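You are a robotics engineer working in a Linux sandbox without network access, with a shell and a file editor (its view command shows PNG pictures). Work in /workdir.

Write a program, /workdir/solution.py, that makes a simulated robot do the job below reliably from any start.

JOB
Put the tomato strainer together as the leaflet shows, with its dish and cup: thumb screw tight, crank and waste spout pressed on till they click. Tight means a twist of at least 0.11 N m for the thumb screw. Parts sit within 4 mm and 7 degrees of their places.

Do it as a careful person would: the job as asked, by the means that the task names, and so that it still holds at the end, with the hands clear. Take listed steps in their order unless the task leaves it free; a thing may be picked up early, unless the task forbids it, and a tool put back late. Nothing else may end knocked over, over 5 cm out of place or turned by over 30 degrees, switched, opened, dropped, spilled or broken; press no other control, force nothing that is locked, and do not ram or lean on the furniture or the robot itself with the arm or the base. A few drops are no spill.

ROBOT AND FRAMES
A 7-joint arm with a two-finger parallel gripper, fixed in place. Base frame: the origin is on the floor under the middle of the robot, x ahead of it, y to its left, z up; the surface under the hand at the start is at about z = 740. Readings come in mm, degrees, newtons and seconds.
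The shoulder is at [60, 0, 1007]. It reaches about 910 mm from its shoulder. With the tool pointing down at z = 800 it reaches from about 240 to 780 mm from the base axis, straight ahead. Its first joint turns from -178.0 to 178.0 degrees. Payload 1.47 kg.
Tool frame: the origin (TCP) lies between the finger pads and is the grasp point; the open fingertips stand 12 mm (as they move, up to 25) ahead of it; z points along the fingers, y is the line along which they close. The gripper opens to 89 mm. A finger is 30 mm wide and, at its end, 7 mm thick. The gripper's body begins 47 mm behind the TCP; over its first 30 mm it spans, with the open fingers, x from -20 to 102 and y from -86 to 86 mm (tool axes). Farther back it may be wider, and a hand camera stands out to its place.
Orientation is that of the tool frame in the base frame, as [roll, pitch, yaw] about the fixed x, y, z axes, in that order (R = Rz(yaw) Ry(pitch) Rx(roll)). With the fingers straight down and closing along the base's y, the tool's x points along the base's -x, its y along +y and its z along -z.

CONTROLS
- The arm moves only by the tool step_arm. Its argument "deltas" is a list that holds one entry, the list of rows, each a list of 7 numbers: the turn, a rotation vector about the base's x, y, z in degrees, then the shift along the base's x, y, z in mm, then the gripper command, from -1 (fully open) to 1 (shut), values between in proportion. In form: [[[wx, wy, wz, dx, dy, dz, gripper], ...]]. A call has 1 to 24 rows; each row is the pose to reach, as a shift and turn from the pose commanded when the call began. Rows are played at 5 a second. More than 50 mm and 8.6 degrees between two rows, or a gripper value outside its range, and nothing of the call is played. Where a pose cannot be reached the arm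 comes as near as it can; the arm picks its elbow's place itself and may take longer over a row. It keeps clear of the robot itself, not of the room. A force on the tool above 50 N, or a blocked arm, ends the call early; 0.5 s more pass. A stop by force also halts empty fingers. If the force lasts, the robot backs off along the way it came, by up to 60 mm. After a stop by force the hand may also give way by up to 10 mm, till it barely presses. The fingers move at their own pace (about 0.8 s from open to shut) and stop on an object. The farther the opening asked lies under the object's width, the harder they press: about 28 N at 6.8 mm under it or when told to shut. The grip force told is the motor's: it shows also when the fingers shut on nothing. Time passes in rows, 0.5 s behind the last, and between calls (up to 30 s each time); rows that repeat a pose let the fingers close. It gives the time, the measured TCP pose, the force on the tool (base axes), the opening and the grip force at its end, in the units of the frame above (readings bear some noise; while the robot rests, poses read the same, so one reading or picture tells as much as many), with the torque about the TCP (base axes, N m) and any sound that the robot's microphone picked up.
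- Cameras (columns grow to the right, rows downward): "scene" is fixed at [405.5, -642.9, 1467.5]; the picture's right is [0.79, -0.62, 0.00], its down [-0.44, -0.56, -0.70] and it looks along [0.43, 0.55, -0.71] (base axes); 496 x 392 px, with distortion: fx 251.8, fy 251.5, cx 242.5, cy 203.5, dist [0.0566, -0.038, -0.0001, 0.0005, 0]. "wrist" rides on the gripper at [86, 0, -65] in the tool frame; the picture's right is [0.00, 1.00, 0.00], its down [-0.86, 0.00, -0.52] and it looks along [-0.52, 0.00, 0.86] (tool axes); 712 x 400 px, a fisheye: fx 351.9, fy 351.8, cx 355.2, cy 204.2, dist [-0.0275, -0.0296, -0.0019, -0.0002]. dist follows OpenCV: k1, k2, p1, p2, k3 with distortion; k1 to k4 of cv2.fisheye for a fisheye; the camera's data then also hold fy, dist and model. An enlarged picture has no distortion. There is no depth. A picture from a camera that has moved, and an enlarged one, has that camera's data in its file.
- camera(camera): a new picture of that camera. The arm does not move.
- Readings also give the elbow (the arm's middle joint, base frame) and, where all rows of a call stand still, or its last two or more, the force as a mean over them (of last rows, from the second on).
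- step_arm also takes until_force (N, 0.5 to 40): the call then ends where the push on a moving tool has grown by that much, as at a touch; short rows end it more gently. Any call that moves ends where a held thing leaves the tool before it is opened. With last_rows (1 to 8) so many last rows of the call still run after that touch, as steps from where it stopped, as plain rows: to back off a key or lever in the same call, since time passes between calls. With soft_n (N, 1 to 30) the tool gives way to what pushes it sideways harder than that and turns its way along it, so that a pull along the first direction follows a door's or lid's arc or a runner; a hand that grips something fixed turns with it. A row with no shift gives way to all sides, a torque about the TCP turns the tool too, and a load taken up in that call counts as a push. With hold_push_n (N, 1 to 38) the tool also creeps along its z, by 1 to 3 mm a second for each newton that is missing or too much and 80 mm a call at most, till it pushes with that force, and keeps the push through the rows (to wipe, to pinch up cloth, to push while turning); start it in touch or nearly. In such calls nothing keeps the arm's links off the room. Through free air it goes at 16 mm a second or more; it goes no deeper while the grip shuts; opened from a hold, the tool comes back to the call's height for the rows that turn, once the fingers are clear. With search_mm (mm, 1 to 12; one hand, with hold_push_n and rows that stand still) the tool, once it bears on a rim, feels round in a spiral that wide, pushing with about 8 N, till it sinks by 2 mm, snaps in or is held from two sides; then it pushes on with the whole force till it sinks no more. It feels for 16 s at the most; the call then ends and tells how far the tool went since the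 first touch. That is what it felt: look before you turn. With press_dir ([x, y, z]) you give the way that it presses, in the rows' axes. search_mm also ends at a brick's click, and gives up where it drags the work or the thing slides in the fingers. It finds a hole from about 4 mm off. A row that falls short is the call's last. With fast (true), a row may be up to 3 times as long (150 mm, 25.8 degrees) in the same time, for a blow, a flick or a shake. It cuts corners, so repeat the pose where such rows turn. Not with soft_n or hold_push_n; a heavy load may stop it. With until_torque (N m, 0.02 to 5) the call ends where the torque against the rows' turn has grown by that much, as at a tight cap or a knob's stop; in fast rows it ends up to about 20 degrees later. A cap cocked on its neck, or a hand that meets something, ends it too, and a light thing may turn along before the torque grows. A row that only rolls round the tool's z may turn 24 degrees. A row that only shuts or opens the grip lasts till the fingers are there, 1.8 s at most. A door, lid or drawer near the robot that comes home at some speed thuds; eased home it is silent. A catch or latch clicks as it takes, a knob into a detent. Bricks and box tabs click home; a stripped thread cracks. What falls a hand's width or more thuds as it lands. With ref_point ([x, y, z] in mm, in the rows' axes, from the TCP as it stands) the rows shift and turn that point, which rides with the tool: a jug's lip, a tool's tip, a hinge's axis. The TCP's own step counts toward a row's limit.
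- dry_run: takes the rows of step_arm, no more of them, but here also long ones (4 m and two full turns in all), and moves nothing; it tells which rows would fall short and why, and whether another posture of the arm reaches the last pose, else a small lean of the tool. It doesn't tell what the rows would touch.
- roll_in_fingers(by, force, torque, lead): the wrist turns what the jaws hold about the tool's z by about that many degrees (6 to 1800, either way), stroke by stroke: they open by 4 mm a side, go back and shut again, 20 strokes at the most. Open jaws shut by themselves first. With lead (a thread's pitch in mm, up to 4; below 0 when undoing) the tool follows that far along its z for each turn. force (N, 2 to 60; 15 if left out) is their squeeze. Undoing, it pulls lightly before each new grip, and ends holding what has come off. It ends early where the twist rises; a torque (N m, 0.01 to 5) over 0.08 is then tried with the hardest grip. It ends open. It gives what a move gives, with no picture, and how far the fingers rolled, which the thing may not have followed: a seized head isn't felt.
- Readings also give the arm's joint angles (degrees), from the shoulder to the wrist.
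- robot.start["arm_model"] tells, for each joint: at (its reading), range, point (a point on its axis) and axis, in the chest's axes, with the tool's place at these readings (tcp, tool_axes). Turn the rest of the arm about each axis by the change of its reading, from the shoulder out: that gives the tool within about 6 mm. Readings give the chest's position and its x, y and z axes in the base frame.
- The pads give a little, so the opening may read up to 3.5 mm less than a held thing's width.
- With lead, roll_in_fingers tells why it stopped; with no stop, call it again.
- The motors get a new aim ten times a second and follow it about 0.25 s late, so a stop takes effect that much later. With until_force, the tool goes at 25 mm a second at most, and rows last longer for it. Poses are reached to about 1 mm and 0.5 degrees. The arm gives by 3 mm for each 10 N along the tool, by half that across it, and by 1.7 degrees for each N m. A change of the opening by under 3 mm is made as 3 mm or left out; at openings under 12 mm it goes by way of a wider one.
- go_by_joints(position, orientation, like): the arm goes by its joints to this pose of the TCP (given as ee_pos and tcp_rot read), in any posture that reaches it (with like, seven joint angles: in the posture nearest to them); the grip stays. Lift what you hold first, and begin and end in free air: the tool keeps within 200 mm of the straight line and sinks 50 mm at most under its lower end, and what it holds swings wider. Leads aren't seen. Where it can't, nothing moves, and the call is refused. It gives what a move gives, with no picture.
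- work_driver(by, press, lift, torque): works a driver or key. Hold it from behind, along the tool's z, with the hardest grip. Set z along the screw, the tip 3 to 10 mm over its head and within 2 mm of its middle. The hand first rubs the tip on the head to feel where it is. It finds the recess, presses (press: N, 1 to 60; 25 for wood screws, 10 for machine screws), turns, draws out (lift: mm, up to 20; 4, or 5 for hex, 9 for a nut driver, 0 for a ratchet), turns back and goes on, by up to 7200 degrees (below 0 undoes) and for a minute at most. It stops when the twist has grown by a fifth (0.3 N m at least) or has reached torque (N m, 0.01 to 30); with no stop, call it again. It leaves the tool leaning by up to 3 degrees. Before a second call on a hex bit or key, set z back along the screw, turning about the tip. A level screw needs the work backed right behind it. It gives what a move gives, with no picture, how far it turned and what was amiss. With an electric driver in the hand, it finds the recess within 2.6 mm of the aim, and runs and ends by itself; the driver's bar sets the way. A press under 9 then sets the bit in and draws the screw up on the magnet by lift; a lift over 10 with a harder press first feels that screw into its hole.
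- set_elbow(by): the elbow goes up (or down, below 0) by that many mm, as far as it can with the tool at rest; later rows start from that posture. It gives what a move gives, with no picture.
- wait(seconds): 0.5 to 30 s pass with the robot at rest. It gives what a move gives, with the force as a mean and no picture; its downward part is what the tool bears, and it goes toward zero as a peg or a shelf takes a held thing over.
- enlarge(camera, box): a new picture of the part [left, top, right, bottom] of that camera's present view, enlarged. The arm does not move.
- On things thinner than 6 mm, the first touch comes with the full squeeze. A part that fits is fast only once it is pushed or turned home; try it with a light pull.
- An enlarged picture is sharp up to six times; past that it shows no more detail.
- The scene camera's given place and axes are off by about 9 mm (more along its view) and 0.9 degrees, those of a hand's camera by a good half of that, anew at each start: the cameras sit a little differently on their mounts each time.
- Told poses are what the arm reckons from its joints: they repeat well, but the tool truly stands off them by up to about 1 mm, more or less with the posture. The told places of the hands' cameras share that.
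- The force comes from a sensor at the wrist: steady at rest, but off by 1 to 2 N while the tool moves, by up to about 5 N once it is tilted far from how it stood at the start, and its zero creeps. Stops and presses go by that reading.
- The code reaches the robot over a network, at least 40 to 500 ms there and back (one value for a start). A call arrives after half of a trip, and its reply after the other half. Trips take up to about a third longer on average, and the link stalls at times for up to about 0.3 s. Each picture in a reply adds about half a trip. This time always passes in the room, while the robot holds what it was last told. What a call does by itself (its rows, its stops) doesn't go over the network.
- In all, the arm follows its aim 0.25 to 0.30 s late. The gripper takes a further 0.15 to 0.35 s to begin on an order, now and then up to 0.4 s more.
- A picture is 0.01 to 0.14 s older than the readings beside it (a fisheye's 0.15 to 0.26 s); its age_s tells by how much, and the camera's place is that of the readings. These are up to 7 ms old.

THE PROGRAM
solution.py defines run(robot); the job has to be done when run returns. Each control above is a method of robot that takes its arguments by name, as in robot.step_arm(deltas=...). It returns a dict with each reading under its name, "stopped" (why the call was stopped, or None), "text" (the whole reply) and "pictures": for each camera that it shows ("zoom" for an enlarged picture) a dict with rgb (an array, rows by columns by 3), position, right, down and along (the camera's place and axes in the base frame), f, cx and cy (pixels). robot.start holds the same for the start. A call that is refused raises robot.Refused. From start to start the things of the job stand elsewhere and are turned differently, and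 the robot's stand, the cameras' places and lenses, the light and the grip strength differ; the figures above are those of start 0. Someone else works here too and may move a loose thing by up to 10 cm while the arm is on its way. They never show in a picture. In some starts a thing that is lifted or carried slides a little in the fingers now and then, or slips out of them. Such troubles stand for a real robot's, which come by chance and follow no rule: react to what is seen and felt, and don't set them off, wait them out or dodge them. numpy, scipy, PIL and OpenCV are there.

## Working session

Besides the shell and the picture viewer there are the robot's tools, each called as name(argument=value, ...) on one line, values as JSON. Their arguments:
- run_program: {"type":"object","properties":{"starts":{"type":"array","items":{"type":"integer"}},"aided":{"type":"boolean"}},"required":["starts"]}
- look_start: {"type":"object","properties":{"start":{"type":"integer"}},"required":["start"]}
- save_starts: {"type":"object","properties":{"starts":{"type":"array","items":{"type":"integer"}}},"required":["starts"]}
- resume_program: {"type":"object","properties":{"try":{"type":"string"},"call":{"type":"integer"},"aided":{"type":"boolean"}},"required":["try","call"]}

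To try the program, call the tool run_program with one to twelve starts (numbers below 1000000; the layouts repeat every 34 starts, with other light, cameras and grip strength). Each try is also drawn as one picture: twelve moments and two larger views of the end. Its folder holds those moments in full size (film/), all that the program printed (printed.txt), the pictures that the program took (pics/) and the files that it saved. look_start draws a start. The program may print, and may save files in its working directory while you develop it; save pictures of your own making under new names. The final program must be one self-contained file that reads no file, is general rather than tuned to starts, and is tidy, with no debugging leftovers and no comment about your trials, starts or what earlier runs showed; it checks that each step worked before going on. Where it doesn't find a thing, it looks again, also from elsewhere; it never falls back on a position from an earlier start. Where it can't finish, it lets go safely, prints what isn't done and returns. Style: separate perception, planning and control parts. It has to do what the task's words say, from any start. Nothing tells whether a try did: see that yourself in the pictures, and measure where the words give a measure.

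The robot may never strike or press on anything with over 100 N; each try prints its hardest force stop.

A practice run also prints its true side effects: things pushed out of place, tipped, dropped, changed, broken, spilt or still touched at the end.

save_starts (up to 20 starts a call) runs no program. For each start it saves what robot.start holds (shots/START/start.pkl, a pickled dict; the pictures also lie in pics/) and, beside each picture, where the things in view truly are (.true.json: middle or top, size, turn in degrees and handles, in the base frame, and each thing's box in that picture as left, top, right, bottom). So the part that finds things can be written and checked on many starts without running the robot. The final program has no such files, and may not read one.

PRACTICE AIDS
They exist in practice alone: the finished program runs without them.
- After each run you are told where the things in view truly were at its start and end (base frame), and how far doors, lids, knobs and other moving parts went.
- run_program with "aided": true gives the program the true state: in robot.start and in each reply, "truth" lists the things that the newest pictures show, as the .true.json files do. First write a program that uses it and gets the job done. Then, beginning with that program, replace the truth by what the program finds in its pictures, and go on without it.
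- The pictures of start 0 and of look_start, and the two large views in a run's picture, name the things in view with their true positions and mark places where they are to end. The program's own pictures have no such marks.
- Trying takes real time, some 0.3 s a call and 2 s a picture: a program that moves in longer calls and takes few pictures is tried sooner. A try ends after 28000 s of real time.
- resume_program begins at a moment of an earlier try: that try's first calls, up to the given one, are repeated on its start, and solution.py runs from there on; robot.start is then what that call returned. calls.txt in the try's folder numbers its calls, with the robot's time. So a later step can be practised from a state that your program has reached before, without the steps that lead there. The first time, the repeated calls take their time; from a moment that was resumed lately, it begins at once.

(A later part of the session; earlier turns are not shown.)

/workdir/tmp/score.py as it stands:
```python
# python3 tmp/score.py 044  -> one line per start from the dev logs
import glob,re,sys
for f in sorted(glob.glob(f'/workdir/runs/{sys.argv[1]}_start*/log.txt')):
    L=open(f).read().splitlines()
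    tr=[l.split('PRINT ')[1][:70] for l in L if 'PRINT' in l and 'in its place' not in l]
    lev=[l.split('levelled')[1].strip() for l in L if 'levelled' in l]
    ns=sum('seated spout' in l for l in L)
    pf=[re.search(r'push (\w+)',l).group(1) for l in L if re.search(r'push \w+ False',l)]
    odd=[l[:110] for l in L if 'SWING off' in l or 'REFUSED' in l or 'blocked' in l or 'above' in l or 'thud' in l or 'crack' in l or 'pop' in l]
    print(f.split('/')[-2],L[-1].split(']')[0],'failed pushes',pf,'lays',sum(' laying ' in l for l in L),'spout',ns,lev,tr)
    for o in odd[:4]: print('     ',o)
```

```bash
cd /workdir && python3 tmp/score.py 051; grep -n "crank" runs/051_start146/log.txt | cut -c1-220 | tail -50
```

```text
051_start136 [375 811s failed pushes [] lays 2 spout 2 ['True [ 1.4  0.5 -1.9]'] ['The strainer is put together.']
051_start137 [364 804s failed pushes ['dish'] lays 1 spout 2 ['True [ 0.7  0.3 -1.6]'] ['The strainer is put together.']
051_start138 [330 739s failed pushes [] lays 0 spout 2 ['True [ 0.9  0.8 -1.8]'] ['The strainer is put together.']
051_start139 [368 872s failed pushes [] lays 2 spout 2 ['True [ 0.9  0.  -2.3]'] ['The strainer is put together.']
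051_start140 [328 739s failed pushes [] lays 0 spout 2 ['True [ 0.8  0.3 -1.5]'] ['The strainer is put together.']
      [175 455s]    SWING off [449. 239. 931.] lean 0>171 face 91 got [449. 238. 931.] lean 0>-179 face 91 [ 23.  -0
051_start141 [367 803s failed pushes [] lays 2 spout 2 ['True [ 0.7  0.8 -1.5]'] ['The strainer is put together.']
      [275 648s]    SWING off [575. 164. 975.] lean 20>-0 face -0 got [575. 164. 975.] lean 20>-0 face -0 [ -6.   1.
051_start142 [389 809s failed pushes [] lays 1 spout 2 ['True [ 0.4  0.5 -2. ]'] ['Trouble with the crank: the crank slipped out of the fingers.', 'The strainer is put together.']
051_start143 [369 808s failed pushes [] lays 2 spout 2 ['True [ 0.6 -0.2 -1.7]'] ['The strainer is put together.']
051_start144 [395 863s failed pushes [] lays 2 spout 2 ['True [ 0.8  0.6 -1.9]'] ['Trouble with the screw: the screw is not where it was.', 'The strainer is put together.']
051_start145 [339 779s failed pushes [] lays 1 spout 2 ['True [ 0.9  0.  -0.9]'] ['The strainer is put together.']
051_start146 [328 794s failed pushes [] lays 0 spout 2 ['True [ 0.9  0.3 -1.5]'] ['Not done: crank.']
051_start147 [353 826s failed pushes [] lays 1 spout 2 ['True [ 1.2  0.3 -1.3]'] ['The strainer is put together.']
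3:[33 54s]    spotted leaflet:3 rest:18 block:1 hopper:1 dish:1 cup:1 auger:1 screen:3 plunger:1 spout:2 crank:3 bushing:1 screw:2
89:[199 560s] STEP fit crank cpu 64
90:[199 560s]   grasp crank cost 12  #44 [399. 288. 769.] lean 0>111 face 21
91:[204 569s]    lying crank q=0.68 moved [-0.8 -2.9  0. ] 1deg err [-0.7 -0.3  0. ] (true [393.0, 298.0, 751.0] -159.0/90)
92:[204 569s]   grasp crank cost 13  #44 [398. 285. 769.] lean 0>-180 face 21
93:[208 578s]   took crank gap 6.8 28.1
94:[210 579s]    held crank q=0.89 gap 6.8 change [-0.  -0.1  0.5  0.8 -0.4  0.3] err [-0.8 -0.2 -0.3] (true [393.0, 298.0, 781.0] -159.0/90)
97:[217 589s]    held crank q=0.91 gap 6.8 change [ 0.   0.  -0.  -0.   0.1  0. ] err [ 0.1 -0.2 -0.1] (true [603.0, 236.0, 854.0] -180.0/91)
99:[219 597s]   push crank True short by -0.9 [600. 195. 871.] lean 15>-4 face 0 F [-0.4  5.6 -3.9] gap 6.8 j [ 32.  18. -12. 116.  -5.  33.  25.]
101:[224 613s]    seated crank q=0.97 offsets [0.3 1.  0.1] in stand [-53.3  -0.2 103.8] err [0.5 0.2 0.4] (true [575.0, 209.0, 810.0] 180.0/90)
102:[224 613s] STEP hang_crank crank cpu 66
103:[224 613s]   hang crank 9.7
104:[227 616s]    seated crank q=0.92 offsets [0.3 1.  0.1] in stand [-53.3  -0.6 104. ] err [0.1 0.2 0.5] (true [575.0, 209.0, 810.0] 180.0/90)
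106:[227 616s]   hang crank 9.8
107:[230 619s]    seated crank q=0.92 offsets [0.6 1.  0.1] in stand [-53.6  -0.4 103.9] err [0.3 0.5 0.5] (true [575.0, 209.0, 810.0] 180.0/90)
109:[230 619s]   hang crank 9.8
110:[233 622s]    seated crank q=0.92 offsets [0.5 0.8 0.1] in stand [-53.5  -0.4 104.1] err [0.2 0.4 0.6] (true [575.0, 209.0, 810.0] 180.0/90)
154:[328 794s] PRINT Not done: crank.
```

```bash
cd /workdir && cat src/60_job.py
```

```text
# =============================================================================
# Control: handling the parts
# =============================================================================

class Fitter:
    """Takes parts up and fits them."""
    # Sideways shifts (mm) for the tries at a seat.
    NUDGES = ((0, 0), (0, 0), (1.3, 0), (-1.3, 0), (0, 1.3), (0, -1.3))

    def __init__(self, robot):
        self.arm, self.room = Arm(robot), Room()
        self.scout = Scout(self.arm, self.room)
        self.planner = self.scout.planner
        self.grip = None
        self.clicked = set()

    def home(self, name, stand=None):
        """Where a part belongs.  The spout follows the screen, which hangs a little in the barrel."""
        places = self.room.places
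        home = places['stand'] @ SEATS[name].home
        if name == 'spout':
            home = places['screen'] @ pose(Z * apply(inverse(places['screen']), home[:3, 3])[2])
        return home if stand is None else stand @ inverse(places['stand']) @ home

    def way_out(self, name):
        return self.room.places['stand'][:3, :3] @ SEATS[name].out

    def offsets(self, name, T):
        """How far a pose stands out of the part's seat, how far to its side, and its tilt from it."""
        home, out = self.home(name), self.way_out(name)
        shift = apply(T, SEATS[name].borne) - apply(home, SEATS[name].borne)
        tilt = angle_between(T[:3, 2], home[:3, 2])
        if name == 'dish':
            tilt = max(tilt, min(angle_between(T[:3, 0], side * home[:3, 0]) for side in (1, -1)))
        return shift @ out, norm(shift - (shift @ out) * out), tilt

    def is_on_its_way(self, name, T):
        """Whether a part at T is in its seat's mouth, so that it can only move along the way in."""
        out, aside, tilt = self.offsets(name, T)
        return abs(SEATS[name].out[2]) < 0.5 and out < SEATS[name].lead - 8 and aside < 8 and tilt < 12

    def find(self, name, last):
        """Looks for a lost part.  One that was last on its way in may have stayed there, or gone home."""
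        out, aside, _ = self.offsets(name, last)
        self.scout.search(name, last, [last, self.home(name)] if aside < 15 and out < SEATS[name].lead + 5 else [])

    def plan_grasp(self, name, near):
        """A grip and its tool pose.  Only where no loose part is to blame may the hand graze what is round it."""
        places, home = self.room.places, self.home(name)
        _, plan = self.planner.grasp(name, places[name], home, near)
        if plan is None:
            loose = [other for other in places if other in SEATS and other != name and not self.is_home(other)]
            other = self.planner.hindrance(name, home, loose)
            if other:
                raise Hemmed(name, other)
            _, plan = self.planner.grasp(name, places[name], home, near, least=-1.5)
        if plan is None:
            raise Missing(f'there is no way to grip the {name}', places[name])
        return plan

    def choose_grasp(self, name):
        """Looks at a part closely till the grasp planned for it stays the same."""
        self.planner.seat_costs.clear()
        tool = None
        for _ in range(4):
            previous = tool
            grip, tool = self.plan_grasp(name, previous)
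            if previous is not None and is_near(tool, previous, 20, 20):
                break
            self.arm.opening = grip.opening
            self.planner.failed_grasps.append(tool)  # it stays on that list if the look fails
            self.scout.inspect_from(grip.drawn_back(tool, HOVER), name)
            self.planner.failed_grasps.pop()
        return grip, tool

    def take(self, name):
        """Grips a part, and lifts it unless it is in its seat's mouth."""
        arm, room = self.arm, self.room
        grip, tool = self.choose_grasp(name)
        arm.opening, close = grip.opening, grip.drawn_back(tool, 8)
        if not is_near(arm.tool, grip.drawn_back(tool, HOVER), 42, 22):
            self.scout.go(grip.drawn_back(tool, HOVER))
        arm.settle(grip.drawn_back(tool, HOVER - 15))
        arm.follow(path_through([arm.tool, close], 5) + path_through([close, tool], 2), until_force=4)
        if is_near(arm.tool, tool, 3.5, 5):
            arm.grip(grip.squeeze)
        too_wide = 2.5 if room.is_over('rest', room.centre(name), 5) else 6  # the rest's horns are wider than the parts
        if not arm.is_holding or not -6 < arm.gap - grip.width < too_wide:
            arm.grip(grip.opening)
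            arm.move(grip.drawn_back(arm.tool, HOVER), stride=20)
            self.planner.failed_grasps.append(tool)
            raise Missing(f'the fingers missed the {name}', room.places[name])
        place = room.places.pop(name)
        room.load = name, shifted(inverse(arm.tool) @ place, -Y * (inverse(arm.tool) @ tool)[1, 3])
        self.grip = grip
        if not self.is_on_its_way(name, place):
            self.clicked.discard(name)
            arm.move(grip.drawn_back(arm.tool, 30 if arm.tool[2, 3] < CRADLE or name not in CRADLED else 45), stride=12)

    def let_go(self):
        """Opens the fingers and takes them away upwards."""
        name, held = self.room.load
        self.room.places[name], self.room.load = self.arm.tool @ held, None
        self.arm.grip(self.grip.release)
        self.arm.shift(Z * HOVER, stride=15)

    def lay_aside(self):
        """Puts the held part on the table, so that it can be gripped in a better way."""
        name, held = self.room.load
        tool = self.planner.laying(name, held, self.arm.tool[:3, 3], self.home(name), self.grip.opening)
        self.scout.go(None if tool is None else shifted(tool, Z * 40))
        self.arm.move(shifted(tool, Z * 12), stride=4, until_force=3)
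        self.arm.move(shifted(tool, -Z * 6), stride=1.2, until_force=2.5)
        self.scout.check_load()
        self.let_go()
        self.room.places[name] = on_table(name, self.room.places[name])

    def seating(self, name, stand=None, near=None):
        return self.planner.seating(name, self.room.load[1], self.home(name, stand), self.grip.release, near,
                                    least=0.3, bend=34)[1]

    def insert(self, name):
        """Brings the held part to its seat and pushes it home.  Returns whether it got there."""
        arm, scout, seat, out = self.arm, self.scout, SEATS[name], self.way_out(name)
        quality = scout.inspect_load()
        if self.is_on_its_way(name, arm.tool @ self.room.load[1]):
            if self.push_on(name):
                return True
            self.back_out(name)
            arm.shift(above(out))
        tool = self.seating(name)
        if tool is None or not quality or self.grip.makeshift:
            return False
        scout.go(shifted(tool, out * seat.lead + above(out)))
        stand = scout.stand_from_here(apply(self.home(name), seat.borne))
        across_way = axes_from(out, stand[:3, 1])[:, :2]
        for nudge in self.NUDGES:
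            for _ in range(3):
                tool = self.seating(name, stand, near=tool)
                if tool is not None:
                    arm.settle(shifted(tool, out * seat.lead))
                    held = self.room.load[1]
                    quality = scout.inspect_load()
                if tool is None or not quality:
                    arm.shift(above(out))
                    return False
                if is_near(held, self.room.load[1], 3, 3):
                    break
            tool = shifted(tool @ held @ inverse(self.room.load[1]), across_way @ nudge)
            if self.push_home(name, tool, seat.lead):
                return True
            met_nothing = (arm.tool - tool)[:3, 3] @ out < 1
            self.back_out(name)
            if met_nothing:
                break
        arm.shift(above(out))
        return False

    def back_out(self, name):
        """Draws the held part out of its seat's mouth.  After a firm push, that takes more than one move."""
        for _ in range(4):
            self.scout.check_load()
            left = SEATS[name].lead - self.offsets(name, self.arm.tool @ self.room.load[1])[0]
            if left > 1.5:
                self.arm.shift(self.way_out(name) * left, stride=5, until_force=20)

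    def push_on(self, name, turn=0.0):
        """Pushes a held part that is on its way in home from where it is, turned about that way."""
        tool = self.seating(name, near=self.arm.tool)
        if tool is None or turn_between(tool, self.arm.tool) > 20:
            return False
        lead = max(self.offsets(name, self.arm.tool @ self.room.load[1])[0], 2)
        return self.push_home(name, turned(tool, self.way_out(name) * turn, self.home(name)[:3, 3]), lead)

    def push_home(self, name, tool, lead):
        """Goes the last lead mm to the tool pose, gently.  Returns whether the part is home, with its click."""
        arm, seat, out = self.arm, SEATS[name], self.way_out(name)
        rows = path_through([arm.tool, shifted(tool, out * lead)], 2, 2)
        for end, stride in seat.legs[1:]:
            if end < lead:
                rows += path_through([rows[-1], shifted(tool, out * end)], stride)
        self.push(name, rows, until_force=seat.push)
        if (arm.tool - tool)[:3, 3] @ out > (6 if seat.snaps else 2.2):
            return False
        for _ in range(4):
            if self.lacks_click(name) and arm.force @ out < 22:
                self.push(name, path_through([arm.tool, shifted(arm.tool, -out * 3)], 1), until_force=12)
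        return not self.lacks_click(name)

    def push(self, name, rows, until_force):
        """Moves the held part, and listens for its click."""
        self.arm.heard = ''
        self.arm.follow(rows, until_force=until_force)
        if self.arm.heard_click:
            self.clicked.add(name)
        self.scout.check_load()

    def lacks_click(self, name):
        return SEATS[name].snaps and name not in self.clicked

    def is_home(self, name):
        """Whether a part is in its seat.  One that has clicked on hangs from what it sits on, and may sag."""
        out, aside, tilt = self.offsets(name, self.room.places[name])
        if name in ('dish', 'cup') and out > 1 and tilt > 2.2:
            return False  # it stands on one of the ribs round its place
        return np.hypot(max(out, 0) if name == 'screw' else out, aside) < (6 if SEATS[name].snaps else 3) and tilt < 6

    def look_at_seat(self, name, lean):
        """A picture of a part at the stand, taken from the robot's side."""
        distance = 150 + 1.3 * SHAPES[name].radius
        self.scout.face(self.room.centre(name), distance, heading(self.room.places['stand'][:3, 1]), lean)
        return self.scout.picture_of(name)

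    def measure(self, name, views):
        """Notes the place of a part at the stand."""
        quality, T = sight_seated(name, self.room.places[name], views)
        if quality > Scout.AGREED:
            self.room.places[name] = T
        return quality > Scout.AGREED

    def is_seated(self, name):
        """Looks at a part from here, if in doubt also from other sides, and tells whether it is in its seat."""
        views = [self.scout.picture_of(name)] if self.scout.sees(name) else []
        seen = False
        for lean in (65, 20, None):
            seen = bool(views) and self.measure(name, views)
            if seen and self.is_home(name):
                return True
            if lean:
                views.append(self.look_at_seat(name, lean))
        if not seen:
            raise Missing(f'the {name} has not stayed in its place', self.room.places[name])
        return False

    def droop(self):
        return self.offsets('screen', self.room.places['screen'])[2]

    def measure_screen(self):
        self.measure('screen', [self.look_at_seat('screen', lean) for lean in (75, 20)])

    def set_screen(self, name):
        """Puts the screen in, and turns it till it hardly droops: only then does the thumb screw meet its groove."""
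        if not self.place(name):
            return False
        if self.droop() > SCREEN_DROOP - 0.1:
            self.measure_screen()
        came_loose = 'screw' in self.room.places and self.is_home('screw')
        for turns in range(5):
            if self.droop() < SCREEN_DROOP and (turns or not came_loose):
                break
            self.take(name)
            self.scout.inspect_load()
            self.push_on(name, SCREEN_TURN)
            self.let_go()
            self.measure_screen()
        return self.is_home(name)

    def tighten_screw(self, name):
        """Screws in the thumb screw that stands in its boss.  Returns whether it is tight."""
        if not self.place(name):
            return False
        arm, scout, home = self.arm, self.scout, self.home('screw')
        start = self.room.places['screw'][2, 3]
        tool = pose((*home[:2, 3], start + 27 + fingertip(24.5)), tool_axes(heading(home[:3, 3])))
        arm.opening = 40
        scout.go(shifted(tool, Z * 40))
        tool = shifted(tool, (self.home('screw', scout.stand_from_here(home[:3, 3])) - home)[:3, 3] * (1, 1, 0))
        arm.settle(shifted(tool, Z * 25))
        arm.move(tool, stride=3, until_force=4)
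        stopped = 'the fingers do not get round it'
        if is_near(arm.tool, tool, 3, 3):
            for degrees in (1440, 1080, 720):
                stopped = arm.roll(degrees, SCREW_TWIST, SCREW_PITCH)
                if stopped:
                    break
        arm.grip(40)
        arm.shift(Z * HOVER)
        self.room.places['screw'] = shifted(home, -Z * SCREW_TRAVEL)
        if not self.measure('screw', [self.look_at_seat('screw', lean) for lean in (75, 40)]):
            raise Missing('the thumb screw is not in its boss', home)
        return 'twist' in (stopped or '') and self.offsets('screw', self.room.places['screw'])[0] < 1.7 - SCREW_TRAVEL

    def hang_crank(self, name):
        """Sets the crank hanging straight down, by closing the fingers loosely round its handle."""
        arm, home = self.arm, self.home(name)
        if angle_between(self.room.places[name][:3, 0], home[:3, 0]) < 2:
            return True
        tool = self.planner.straightening(home)
        if tool is not None:
            arm.opening = 60
            self.scout.go(shifted(tool, Z * 90))
            arm.move(tool, stride=5, until_force=4)
            if is_near(arm.tool, tool, 4, 4):
                arm.grip(24)
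                arm.grip(50)
            arm.shift(Z * 90)
        self.measure(name, [self.look_at_seat(name, 40)])
        return angle_between(self.room.places[name][:3, 0], home[:3, 0]) < 6

    def press_crank(self):
        arm, out = self.arm, self.way_out('crank')
        tool = self.planner.pressing(apply(self.home('crank'), Z * 25), out)
        arm.opening = 0
        self.scout.go(None if tool is None else shifted(tool, Z * HOVER))
        arm.move(tool, stride=6, until_force=4)
        if is_near(arm.tool, tool, 4, 4):
            arm.shift(-out * 27, stride=1, until_force=4)
            arm.move(tool, stride=4)
        arm.shift(Z * HOVER)

    def turn_spout(self):
        """Turns the spout a little, and the screen with it."""
        self.take('spout')
        self.arm.move(turned(self.arm.tool, self.way_out('spout') * SCREEN_TURN, self.home('spout')[:3, 3]),
                      stride=0.7, until_force=12)
        self.let_go()

    def level_spout(self, name):
        """The screen droops again when the spout is pressed on.  A light push on the crank's hub raises both.

        They stay up if the screen catches on the thumb screw, which depends on how it is turned.
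        """
        level = apply(self.room.places['stand'] @ SEATS[name].home, SHAPES[name].centre)
        for turns in range(5):
            if turns:
                self.turn_spout()
            self.press_crank()
            self.measure(name, [self.look_at_seat(name, lean) for lean in (75, 20)])
            if norm(self.room.centre(name) - level) < SPOUT_SAG + 0.2 * turns:
                return True
        return False

    def place(self, name):
        """Gets a part into its seat from wherever it is.  Returns whether it is there."""
        if not self.room.load:
            if self.is_home(name) and not self.lacks_click(name):
                return True
            if name == 'spout':
                self.measure_screen()
            self.take(name)
        if not self.insert(name):
            self.lay_aside()
            return False
        self.let_go()
        if name == 'crank':
            self.arm.rest(10)
            self.room.places[name] = pose(self.room.places[name][:3, 3], self.home(name)[:3, :3])
        return self.is_seated(name)

    def fit(self, name):
        return {'screen': self.set_screen, 'screw': self.tighten_screw}.get(name, self.place)(name)

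    def keep(self, name):
        """Sees to it that a part which was in its seat still is."""
        is_there = (not self.room.load and self.is_home(name) and self.is_seated(name)) or self.fit(name)
        return is_there and (name != 'crank' or self.hang_crank(name))

    def clear_away(self, name):
        """Moves a part out of the way of the work.  Returns whether it is."""
        if not self.room.load:
            self.take(name)
        self.scout.inspect_load()
        self.lay_aside()
        self.scout.inspect(name)
        return not self.room.is_in_the_way(name)


# =============================================================================
# The job
# =============================================================================

class Job:
    # What has to be in its place for a part to go on.
    BEARERS = {'bushing': ('screen',), 'crank': ('screen', 'bushing'), 'spout': ('screen',), 'plunger': ('hopper',)}

    def __init__(self, robot):
        self.fitter = Fitter(robot)
        self.arm, self.room, self.scout = self.fitter.arm, self.fitter.room, self.fitter.scout
        self.done = []
        self.has_slipped = False

    def persist(self, action, name, tries=8):
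        """Does something with a part, trying again after mishaps.  Returns whether it is done."""
        fitter, last, vain_searches = self.fitter, self.room.places['stand'], 0
        for _ in range(tries):
            try:
                if name not in self.room.places and not self.room.load:
                    fitter.find(name, last)
                if action(name):
                    return True
                if action == fitter.fit:
                    self.look_again_at(self.BEARERS.get(name, ()))
            except (Mishap, self.arm.robot.Refused) as mishap:
                print(f'Trouble with the {name}: {mishap}.')
                self.has_slipped |= isinstance(mishap, Slipped)
                vain_searches += isinstance(mishap, Lost)
                if isinstance(mishap, Missing):
                    self.room.places.pop(name, None)
                    last = mishap.last
                if isinstance(mishap, Hemmed) and action != fitter.clear_away:
                    fitter.planner.kept_free.append(self.room.centre(name))
                    self.persist(fitter.clear_away, mishap.other)
            if vain_searches > 1 or (self.room.load and self.room.load[0] != name):
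                break
        return False

    def look_again_at(self, names):
        for name in names:
            if name in self.done and not self.room.load and not self.persist(self.fitter.keep, name):
                self.done.remove(name)

    def work(self):
        """Goes through the leaflet's steps, till one fails that the next depend on."""
        fitter = self.fitter
        finishing = {'crank': fitter.hang_crank, 'spout': fitter.level_spout}
        self.scout.survey()
        for name in SEATS:
            for other in ('plunger', 'hopper') if name in ('bushing', 'crank') else ():
                if self.room.is_in_the_way(other) and not self.room.load:
                    self.persist(fitter.clear_away, other)
            if self.room.load or not self.persist(fitter.fit, name):
                return
            if name not in finishing or self.persist(finishing[name], name, tries=3):
                self.done.append(name)
                print(f'The {name} is in its place.')
            if self.has_slipped:
                self.has_slipped = False
                self.look_again_at(other for other in ('dish', 'cup', 'crank') if other != name)

    def empty_hand(self):
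        if self.room.load:
            self.fitter.lay_aside()

    def withdraw(self):
        """Takes the hand clear; what it still holds is first set down right under it."""
        if self.room.load:
            self.arm.shift(-Z * (self.arm.tool[2, 3] - TABLE), stride=4, until_force=3)
            self.fitter.let_go()
        self.arm.opening = FULL_OPENING
        self.scout.overlook((480, 0), 420)


def run(robot):
    job = Job(robot)
    for part in (job.work, job.empty_hand, job.withdraw):
        try:
            part()
        except Exception as error:  # whatever has gone wrong, the hand is still to be emptied and taken clear
            print(f'Stopped: {error}.')
    left = [name for name in SEATS if name not in job.done]
    print('Not done: ' + ', '.join(left) + '.' if left else 'The strainer is put together.')
```

```bash
cd /workdir && sed -n 86,125p runs/051_start146/log.txt | cut -c1-260; grep -n "def straightening" -A22 src/35_plan.py; sed -n 215,240p runs/051_start146/calls.txt | cut -c1-200
```

```text
[195 555s]   push bushing True short by -0.7 [570. 179. 866.] lean 0>-75 face 90 F [ 0.   3.1 -0.7] gap 31.9 j [ 28.  20. -10. 108.   5.  52. -74.]
[199 560s]    seated bushing q=0.90 offsets [1.1 0.8 2.7] in stand [-32.1  -0.1 104.7] err [-0.3  0.6  0.3] (true [570.0, 162.0, 844.0] 88.0/93)
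[199 560s] PRINT The bushing is in its place.
[199 560s] STEP fit crank cpu 64
[199 560s]   grasp crank cost 12  #44 [399. 288. 769.] lean 0>111 face 21
[204 569s]    lying crank q=0.68 moved [-0.8 -2.9  0. ] 1deg err [-0.7 -0.3  0. ] (true [393.0, 298.0, 751.0] -159.0/90)
[204 569s]   grasp crank cost 13  #44 [398. 285. 769.] lean 0>-180 face 21
[208 578s]   took crank gap 6.8 28.1
[210 579s]    held crank q=0.89 gap 6.8 change [-0.  -0.1  0.5  0.8 -0.4  0.3] err [-0.8 -0.2 -0.3] (true [393.0, 298.0, 781.0] -159.0/90)
[210 579s]    carry line [392. 298.] h29 > [521. 276.] h160 > [603. 236.] h139
[214 585s]    stand from here [ 0.1  0.2 -0. ]
[217 589s]    held crank q=0.91 gap 6.8 change [ 0.   0.  -0.  -0.   0.1  0. ] err [ 0.1 -0.2 -0.1] (true [603.0, 236.0, 854.0] -180.0/91)
[218 595s]    step_arm None ['heard: snap'] F [-1.4  0.8 -2. ] gap 6.8
[219 597s]   push crank True short by -0.9 [600. 195. 871.] lean 15>-4 face 0 F [-0.4  5.6 -3.9] gap 6.8 j [ 32.  18. -12. 116.  -5.  33.  25.]
[221 601s]    SHORT [599. 194. 931.] lean 15>-2 face -0 got [600. 189. 932.] lean 15>-4 face 1 [ 32.  12. -12. 112.  -6.  42.  24.] clock: 600.7 ee_pos: [599.9, 188.9, 931.7] tcp_rot: [178.8, -14.9, 0.7] ft_force: [-0.8, -1.1, -0.6] wrist_torque: [0.16, -0.16,
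[224 613s]    seated crank q=0.97 offsets [0.3 1.  0.1] in stand [-53.3  -0.2 103.8] err [0.5 0.2 0.4] (true [575.0, 209.0, 810.0] 180.0/90)
[224 613s] STEP hang_crank crank cpu 66
[224 613s]   hang crank 9.7
[227 616s]    seated crank q=0.92 offsets [0.3 1.  0.1] in stand [-53.3  -0.6 104. ] err [0.1 0.2 0.5] (true [575.0, 209.0, 810.0] 180.0/90)
[227 616s]   hung False 9.8
[227 616s]   hang crank 9.8
[230 619s]    seated crank q=0.92 offsets [0.6 1.  0.1] in stand [-53.6  -0.4 103.9] err [0.3 0.5 0.5] (true [575.0, 209.0, 810.0] 180.0/90)
[230 619s]   hung False 9.8
[230 619s]   hang crank 9.8
[233 622s]    seated crank q=0.92 offsets [0.5 0.8 0.1] in stand [-53.5  -0.4 104.1] err [0.2 0.4 0.6] (true [575.0, 209.0, 810.0] 180.0/90)
[233 622s]   hung False 9.8
[233 622s] STEP fit spout cpu 67
[239 630s]    seated screen q=0.86 offsets [1.2 0.4 1.2] in stand [ 51.3   0.  104.7] err [-0.5 -0.3 -0.1] (true [571.0, 14.0, 844.0] 161.0/91)
[239 630s]   grasp spout cost 15  #0 [ 373. -313.  804.] lean 0>-133 face -88
[244 638s]    lying spout q=0.99 moved [-0.9 -1.7  0.1] 0deg err [ 0.6 -0.1  0.1] (true [371.0, -313.0, 786.0] -5.0/90)
[244 638s]   grasp spout cost 17  #0 [ 372. -315.  804.] lean 0>-88 face -88
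[248 648s]   took spout gap 36.1 26.3
[250 649s]    held spout q=0.90 gap 36.1 change [ 0.   0.   0.  -0.   0.  -0.1] err [ 0.1 -0.3  0.3] (true [371.0, -313.0, 830.0] -3.0/90)
[250 649s]    carry line [ 371. -313.] h72 > [ 477. -282.] h53 > [571. -76.] h129
[254 656s]    stand from here [ 0.2  0.1 -0.3]
[257 660s]    held spout q=0.91 gap 36.1 change [-0.1  0.   0.1  0.   0.1 -0. ] err [-0.3  0.  -0.7] (true [572.0, -76.0, 844.0] 62.0/91)
[258 665s]    step_arm None ['heard: snap'] F [-1.8 -5.8  1.1] gap 36.1
[258 665s]   push spout True short by -0.5 [572. -56. 861.] lean 1>91 face -89 F [-1.8 -5.8  1.1] gap 36.1 j [  3.  16. -10. 115.   4.  49.  80.]
[262 671s]    seated spout q=0.98 offsets [0.2 1.4 1. ] in stand [149.1   0.9 102.1] err [-0.2 -0.2  0.5] (true [571.0, -54.0, 841.0] 89.0/92)
[262 671s] STEP level_spout spout cpu 68
124:    def straightening(self, home):
125-        """The tool pose with the open fingers on either side of the hanging crank's handle; or None."""
126-        out = heading(home[:3, 2])
127-        tools = [pose(apply(home, (68, 0, 58)), rot(bearing(out) * -roll) @ tool_axes(out + turn, tip, out))
128-                 @ pose(Z * (6 - fingertip(24)))
129-                 for turn, tip, roll in product((0, 180), (-30, -15, 0, 15), (0, 10, 20))]
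130-        return cheapest([(bother(tool), tool) for tool in tools], lambda tool: self.trouble(
131-            [tool, shifted(tool, Z * 45), shifted(tool, Z * 90)], 60, ('crank',), 5))[1]
132-
133-    def pressing(self, point, out):
134-        """The tool pose with the shut fingers hanging before a point that faces out; or None."""
135-        tools = [pose(point + out * 27, tool_axes(heading(out) + turn, tip, heading(point)))
136-                 @ pose(Z * (7 - fingertip(0))) for turn, tip in product((0, 90, -90), (0, 20))]
137-        return cheapest([(bother(tool), tool) for tool in tools], lambda tool: self.trouble(
138-            [tool, shifted(tool, Z * HOVER), shifted(tool, -out * 27)], 0, ('crank', 'auger'), 4))[1]
139-
140-    def grasp(self, name, place, home, near=None, regrip=True, least=1.0):
141-        """The cost and the (grip, tool pose) to take a part for its home, or else to lay it out anew."""
142-        is_cradled = self.room.is_over('rest', apply(place, SHAPES[name].centre), 5)
143-        ignore = ('rest',) if is_cradled else ()
144-
145-        def surcharge(item):
146-            grip, tool = item
215 587.9 s step_arm
216 589.2 s wait
217 589.5 s enlarge
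218 595.4 s step_arm
219 596.6 s step_arm
220 598.9 s step_arm
221 600.7 s step_arm
222 611.4 s wait
223 612.7 s wait
224 613.0 s enlarge
225 615.2 s step_arm
226 616.5 s wait
227 616.7 s enlarge
228 618.1 s step_arm
229 619.4 s wait
230 619.6 s enlarge
231 621.0 s step_arm
232 622.3 s wait
233 622.6 s enlarge
234 625.1 s step_arm
235 626.4 s wait
236 626.7 s enlarge
237 628.6 s step_arm
238 629.9 s wait
239 630.2 s enlarge
240 633.0 s step_arm
```

```bash
cd /workdir && cat src/32_room.py src/35_plan.py; ls runs/051_start146/*.state; cat tmp/dev.py | head -60
```

```text
# =============================================================================
# Planning: keeping clear of things
# =============================================================================

OBSTACLES = {**SHAPES,
             'rest': Shape(Block('wood', (-277.5, -32, 0), (277.5, 32, 10)),
                           Block('wood', (-277.5, -26, 0), (277.5, 26, 45))),
             'block': Shape(SHAPES['block'].solids[0]),
             'leaflet': Shape(*(Block('pale', (-210, -30 * (side < 0), 0), (210, 30 * (side > 0), 282),
                                      pose((0, -96.5 * side, 0), rot(X * -20 * side))) for side in (-1, 1)))}

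# What has to be free about the stand: where the crank swings, and where auger and screen come in.
WORK_SPACE = Shape(rod('pale', (88, -158), (88, -65), place=BARREL),
                   rod('pale', (45, MOUTH_X), (45, 400), place=BARREL))


@lru_cache(None)
def part_skin(name):
    return SHAPES[name].skin(9)


class Room:
    """Where things are, and what the hand holds: (name, pose in the tool frame) or None."""
    FAR, MARGIN, FOREARM_RADIUS = 40.0, 25.0, 65.0

    def __init__(self):
        self.places = {}
        self.load = None
        self.table = None

    @contextmanager
    def supposing(self, changes):
        """The room as it would be with some things at other places, or at none."""
        places = self.places
        self.places = {name: T for name, T in {**places, **changes}.items() if T is not None}
        try:
            yield
        finally:
            self.places = places

    def centre(self, name):
        return apply(self.places[name], SHAPES[name].centre)

    def is_over(self, name, point, margin=0.0):
        """Whether the point lies over a thing's outline."""
        if name not in self.places:
            return False
        local, points = apply(inverse(self.places[name]), point)[:2], SHAPES[name].points[:, :2]
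        return bool(np.all((local > points.min(0) - margin) & (local < points.max(0) + margin)))

    def may_lie_at(self, point):
        return not self.is_over('leaflet', point) and (self.table is None or self.from_table_edge(point) > -30)

    def from_table_edge(self, point):
        return cv2.pointPolygonTest(self.table, (float(point[0]), float(point[1])), True)

    def from_work_space(self, points):
        return WORK_SPACE.distance(self.places['stand'], points).min()

    def is_in_the_way(self, name):
        return name in self.places and self.from_work_space(apply(self.places[name], part_skin(name))) < 0

    def hidden_share(self, name, tool):
        """How much of a part the things round it hide from the hand's camera."""
        points = apply(self.places[name], part_skin(name)[::len(part_skin(name)) // 40 + 1])
        hidden = np.zeros(len(points), bool)
        for other, T in self.places.items():
            if other != name and norm(self.centre(other) - self.centre(name)) < SHAPES[other].radius + 200:
                hidden |= SHAPES[other].hides(T, points, apply(tool, EYE))
        return hidden.mean()

    def gap(self, points, ignore=(), nearest=FAR):
        """How near the points come to the table or a thing."""
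        if 'table' not in ignore:
            nearest = min(nearest, points[:, 2].min() - TABLE)
        for name, T in self.places.items():
            shape = OBSTACLES[name]
            if name in ignore:
                continue
            local = apply(inverse(T), points)
            near = np.all((local > shape.points.min(0) - nearest) & (local < shape.points.max(0) + nearest), axis=1)
            if near.any():
                nearest = min(nearest, shape.distance(T, points[near]).min())
        return nearest

    def hand_points(self, tool, opening, loaded=True):
        points = hand_skin(round(opening))
        if self.load and loaded:
            points = np.vstack([points, apply(self.load[1], part_skin(self.load[0]))])
        return apply(tool, points)

    def clearance(self, tool, opening, joints=None, ignore=(), loaded=True):
        """How near the arm, the hand and its load come to anything; minus infinity out of reach."""
        joints = best_posture(tool) if joints is None else joints
        if joints is None:
            return -np.inf
        elbow, wrist = elbow_and_wrist(joints)
        forearm = self.gap(np.linspace(elbow[0], wrist[0], 8), set(ignore) - {'table'}, self.FAR + self.FOREARM_RADIUS)
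        return min(self.gap(self.hand_points(tool, opening, loaded), ignore), forearm - self.FOREARM_RADIUS)


# =============================================================================
# Planning: where to look from, how to take a part and how to put it down
# =============================================================================

HOVER = 60.0


def cheapest(candidates, surcharge, least=0.0):
    """The best of some (cost, item) pairs, given a surcharge that is slow to reckon and seldom under least."""
    best = np.inf, None
    for cost, item in sorted(candidates, key=itemgetter(0)):
        if cost + least >= best[0]:
            break
        best = min(best, (cost + surcharge(item), item), key=itemgetter(0))
    return best


def spun(T, direction, count):
    """T turned about its own z in equal steps, from where that direction of it points most nearly down."""
    down = -T[2, :3]
    first = heading(down) - heading(direction) if count > 2 and min(norm(down[:2]), norm(direction[:2])) > 0.2 else 0
    return [T @ pose(axes=rot(Z * (first + step * 360 / count))) for step in range(count)]


def bother(tool, near=None):
    """A first guess at how unhandy a tool pose is; with near, also how far it is from that pose."""
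    lean, facing = lean_and_facing(tool)
    cost = 0.15 * norm(lean) + 0.06 * abs(wrapped(facing - heading(tool[:3, 3]))) + (np.inf if norm(lean) > 95 else 0)
    if near is not None:
        cost += 0.6 * turn_between(tool, near) + 0.2 * norm((tool - near)[:2, 3])
    return cost


def comes_from_above(tool):
    return tool[2, 2] < -0.3 and abs(tool[2, 1]) < 0.6


def over_table(tool, opening):
    """How much more room than it needs the hand has over the table."""
    return apply(tool, hand_skin(round(opening)))[:, 2].min() - TABLE - 0.8


def ways_to_lay(name, grip, opening):
    """Costs and poses in which the hand, at that pose in a part's frame, can leave it on or just over the table."""
    ways = []
    for rank, tilt in enumerate(TILTS[name]):
        spins = spun(resting(name, tilt), grip[:3, 2], 16 if SHAPES[name].round and tilt % 180 else 1)
        for T in spins[:2] + spins[15:]:
            lift = max(0.2 - over_table(T @ grip, opening), 0)
            if comes_from_above(T @ grip) and lift < 10:
                cost = 110 * rank + 0.3 * angle_between((T @ grip)[:3, 2], -Z) + 12 * lift
                ways.append((cost, shifted(T, Z * lift)))
    T = on_table(name, pose(axes=tool_axes(0)) @ inverse(grip))
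    return ways or [(400, shifted(T, Z * max(0.2 - over_table(T @ grip, opening), 0)))]


def above(out):
    """From where a part is lined up with its seat to where it arrives: a level way in is begun from above."""
    return Z * 45 * (1 - abs(out[2]))


class Planner:
    """Chooses tool poses that the arm reaches at ease and that keep the hand clear."""
    REGRIP, TOO_HIDDEN = 150.0, 0.6

    def __init__(self, room):
        self.room = room
        self.seat_costs = {}
        self.failed_grasps = []
        self.layings = Counter()
        self.kept_free = []  # points that the hand has to get at, from the robot's side

    def trouble(self, tools, opening, ignore=(), least=1.0, bend=38.0):
        """What it costs to be at all these tool poses; infinite if one is out of reach or not clear.

        least: the gap that the hand has to keep; bend: how far the elbow has to stay bent.
        """
        strain, gap = 0.0, np.inf
        for tool in tools:
            joints = best_posture(tool) if over_table(tool, opening) > 0 else None
            if joints is None or joints[3] < bend:
                return np.inf
            strain = max(strain, awkwardness(joints)[0] + 60 * is_cramped(joints))
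            gap = min(gap, self.room.clearance(tool, opening, joints, ('table', *ignore), loaded=False))
            if gap < least:
                return np.inf
        return 0.6 * strain + 2 * max(7 - gap, 0)

    def vantage(self, mount, target, distance, facing=None, lean=31.0, name=None):
        """A tool pose whose camera looks at the target from about that far, facing and lean; or None.

        name: a part that is to be in plain view.
        """
        facing = heading(target) if facing is None else facing
        wanted = tool_axes(facing, lean)
        others = [tool_axes(facing + turn, tip, towards)
                  for turn in (0, 25, -25, 50, -50, 90, -90, 135, -135)
                  for tip in (0, 15, 30, 45, 60, 75) for towards in (None, heading(target))]
        candidates = []
        for R, more in product([wanted] + others, (0, 50, 110)):
            ray = R @ mount[:3, :3] @ rot(X * 8)[:, 2]
            tool = pose(target - (distance + more) * ray - R @ mount[:3, 3], R)
            candidates.append((0.5 * turn_between(R, wanted) + 0.25 * more, tool))
        return cheapest(candidates, lambda tool: 0.3 * self.trouble([tool], FULL_OPENING, least=Room.MARGIN + 5)
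                        + (200 * self.room.hidden_share(name, tool) if name else 0))[1]

    def seating(self, name, held, home, opening, near=None, **limits):
        """The cost and the tool pose that put a part, held so, at its home."""
        seat, grip = SEATS[name], inverse(held)
        out = self.room.places['stand'][:3, :3] @ seat.out
        tools = [T @ grip for T in spun(home, grip[:3, 2], 2 if name == 'dish' else 24)
                 if name != 'crank' or T[2, 0] < 0.6]  # a crank that points steeply up would stay up
        shifts = (0 * Z, Z * HOVER, out * seat.lead / 2, out * seat.lead + above(out))
        return cheapest([(bother(tool, near), tool) for tool in tools], lambda tool: self.trouble(
            [shifted(tool, shift) for shift in shifts], opening, (name,), **limits))

    def onward(self, name, grip, home):
        """What it costs to seat a part with this grip, with some room for a part that sits a little askew."""
        if grip not in self.seat_costs:
            self.seat_costs[grip] = (np.inf if grip.makeshift else
                                     self.seating(name, inverse(grip.tool), home, grip.release, least=2, bend=44)[0])
        return self.seat_costs[grip]

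    def straightening(self, home):
        """The tool pose with the open fingers on either side of the hanging crank's handle; or None."""
        out = heading(home[:3, 2])
        tools = [pose(apply(home, (68, 0, 58)), rot(bearing(out) * -roll) @ tool_axes(out + turn, tip, out))
                 @ pose(Z * (6 - fingertip(24)))
                 for turn, tip, roll in product((0, 180), (-30, -15, 0, 15), (0, 10, 20))]
        return cheapest([(bother(tool), tool) for tool in tools], lambda tool: self.trouble(
            [tool, shifted(tool, Z * 45), shifted(tool, Z * 90)], 60, ('crank',), 5))[1]

    def pressing(self, point, out):
        """The tool pose with the shut fingers hanging before a point that faces out; or None."""
        tools = [pose(point + out * 27, tool_axes(heading(out) + turn, tip, heading(point)))
                 @ pose(Z * (7 - fingertip(0))) for turn, tip in product((0, 90, -90), (0, 20))]
        return cheapest([(bother(tool), tool) for tool in tools], lambda tool: self.trouble(
            [tool, shifted(tool, Z * HOVER), shifted(tool, -out * 27)], 0, ('crank', 'auger'), 4))[1]

    def grasp(self, name, place, home, near=None, regrip=True, least=1.0):
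        """The cost and the (grip, tool pose) to take a part for its home, or else to lay it out anew."""
        is_cradled = self.room.is_over('rest', apply(place, SHAPES[name].centre), 5)
        ignore = ('rest',) if is_cradled else ()

        def surcharge(item):
            grip, tool = item
            if self.seat_costs.get(grip) == np.inf and not regrip:
                return np.inf
            way_down = [grip.drawn_back(tool, far) for far in (0, HOVER, 15, 35)]
            cost = self.trouble(way_down, grip.opening, ignore, least, bend=36)
            if cost == np.inf:
                return cost
            cost += 40 * sum(is_near(tool, failed, 15, 18) for failed in self.failed_grasps)
            cost += 40 * (self.room.hidden_share(name, way_down[1]) > self.TOO_HIDDEN)
            if self.onward(name, grip, home) < np.inf:
                return cost + self.seat_costs[grip]
            ways = ways_to_lay(name, grip.tool, grip.opening) if regrip else []
            return cost + self.REGRIP * (1 + self.layings[name]) + min((way[0] for way in ways), default=np.inf)

        candidates = [(grip, T @ grip.tool) for grip in GRIPS[name]
                      for T in spun(place, grip.approach, {'dish': 2, 'crank': 1}.get(name, 24))]
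        with self.room.supposing({name: place}):
            return cheapest([(grip.cost + bother(tool, near) + 90 * abs(tool[2, 1]), (grip, tool))
                             for grip, tool in candidates
                             if comes_from_above(tool) and not (is_cradled and abs(tool[2, 1]) > 0.3)], surcharge)

    def hindrance(self, name, home, loose):
        """The nearest of those loose parts that have to go before a part can be gripped; or None."""
        def is_free_without(others):
            with self.room.supposing(dict.fromkeys(others)):
                return self.grasp(name, self.room.places[name], home)[1] is not None

        distances = {other: norm(self.room.centre(other) - self.room.centre(name)) for other in loose}
        others = sorted((other for other in loose if distances[other] < 300), key=distances.get)
        if not others or not is_free_without(others):
            return None
        for other in others[::-1]:
            if len(others) > 1 and is_free_without(set(others) - {other}):
                others.remove(other)
        return others[0]

    def room_at(self, name, points, enough):
        """How much room a part at these points leaves to other things, to the work and to the table's edge."""
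        room = self.room
        lanes = [np.linalg.norm((points - point * share)[:, :2], axis=1).min() - 110
                 for point in self.kept_free for share in (0.7, 0.85, 1)]
        return min(room.gap(points, ('table', name), enough), room.from_work_space(points) + 10,
                   min(room.from_table_edge(point) for point in points) - 50, *lanes)

    def free_spots(self, name, radius, near):
        """Costs and points of the table with room for a part's radius and for the hand; a few, well apart."""
        spots, picked = [], []
        for x, y in product(range(0, 900, 25), range(-800, 900, 25)):
            spot, far, wanted = np.array([x, y, TABLE + 8]), np.hypot(x, y), radius + 60
            if 380 < far < 830 and self.room.from_table_edge(spot) > 0:
                free = self.room_at(name, np.array([spot, spot + Z * 60]), wanted)
                if free > radius + 18:
                    spots.append((0.04 * abs(far - 560) + 0.15 * max(far - 720, 0) + 0.1 * norm(spot - near)
                                  + 0.7 * (wanted - free), spot))
        for cost, spot in sorted(spots, key=itemgetter(0)):
            if len(picked) < 8 and all(norm(spot - other) > 90 for _, other in picked):
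                picked.append((cost, spot))
        return picked

    def laying(self, name, held, near, home, opening):
        """The tool pose that lays a part, held so, on the table where it is handy; or None."""
        grip, shape, candidates = inverse(held), SHAPES[name], []
        self.layings[name] += 1
        ways = ways_to_lay(name, grip, opening)
        radius = np.linalg.norm((shape.points - shape.centre) @ min(ways, key=itemgetter(0))[1][:2, :3].T, axis=1).max()
        spots = self.free_spots(name, min(radius, 60), near)
        for (unhandy, way), (cost, spot), yaw in product(ways, spots, range(0, 360, 30)):
            centre = apply(way, shape.centre)
            T = shifted(turned(way, Z * yaw, centre), (spot - centre) * (1, 1, 0))
            candidates.append((cost + unhandy + 3 * bother(T @ grip), T))
        easiest = min(2 * self.REGRIP, *(other.cost + self.onward(name, other, home) for other in GRIPS[name]))

        def surcharge(T):
            if self.room_at(name, apply(T, part_skin(name)), 15) < 15:
                return np.inf
            cost = self.trouble([shifted(T @ grip, Z * lift) for lift in (0, HOVER)], opening, (name,))
            return cost if cost == np.inf else cost + min(self.grasp(name, T, home, regrip=False)[0], 2 * self.REGRIP)

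        T = cheapest(candidates, surcharge, least=easiest + 40)[1]
        return None if T is None else T @ grip


runs/051_start146/s0033_dish.state
runs/051_start146/s0056_cup.state
runs/051_start146/s0079_auger.state
runs/051_start146/s0106_screen.state
runs/051_start146/s0131_screw.state
runs/051_start146/s0175_bushing.state
runs/051_start146/s0199_crank.state
runs/051_start146/s0224_crank.state
runs/051_start146/s0233_spout.state
runs/051_start146/s0262_spout.state
runs/051_start146/s0276_hopper.state
runs/051_start146/s0300_plunger.state
import glob,pickle,sys,time,os,json
sys.path.insert(0,'/workdir/tmp')
from mont import mont
for f in sorted(glob.glob('/workdir/src/*.py')): exec(compile(open(f).read(),f,'exec'))
np.set_printoptions(precision=2,suppress=True,linewidth=200)
def loadv(f,mount=np.eye(4)): return View(pickle.load(open('/workdir/runs/'+f+'.pkl','rb'))[0],mount)
def overlay(v,items,crop=True,size=640):
    im=v.rgb[:,:,::-1].copy(); allp=[]
    for sh,T in items:
        p,_=sh.edges(T,v.eye,4/v.scale_at(apply(T,sh.centre))); 
        for c,pl in v.covers:
            if c is not sh: p=p[~c.hides(pl,p,v.eye)]
        u=v.project(p); allp.append(u[v.holds(u)])
    u=np.vstack(allp)
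    if not len(u): return im
    lo=np.maximum(u.min(0)-25,0).astype(int); hi=np.minimum(u.max(0)+25,v.size).astype(int)
    if not crop: lo=np.zeros(2,int); hi=v.size
    s=size/max(hi-lo); im=cv2.resize(im[lo[1]:hi[1],lo[0]:hi[0]],None,fx=s,fy=s,interpolation=cv2.INTER_CUBIC)
    for q in (u-lo+0.5)*s-0.5: cv2.circle(im,(int(q[0]*16),int(q[1]*16)),10,(255,0,255),-1,cv2.LINE_AA,4)
    return im
def six(T): return np.r_[T[:3,3],rotvec(T[:3,:3])]

def unslim(d):
    v=View.__new__(View); v.__dict__.update(d); v.rgb=cv2.imdecode(d['png'],1)
    lab=cv2.cvtColor(v.rgb.astype(np.float32)/255,cv2.COLOR_RGB2Lab); v.lab=cv2.GaussianBlur(lab*np.float32((1,1.6,1.6)),(0,0),0.7)
    v.covers=[(hand_shape(d['gap']),v.tool)]+[(SHAPES[n],T) for n,T in d['covers']]; return v
def dump(f):
    g,vs,r=pickle.load(open(f,'rb')); return g,[unslim(v) for v in vs],r
```

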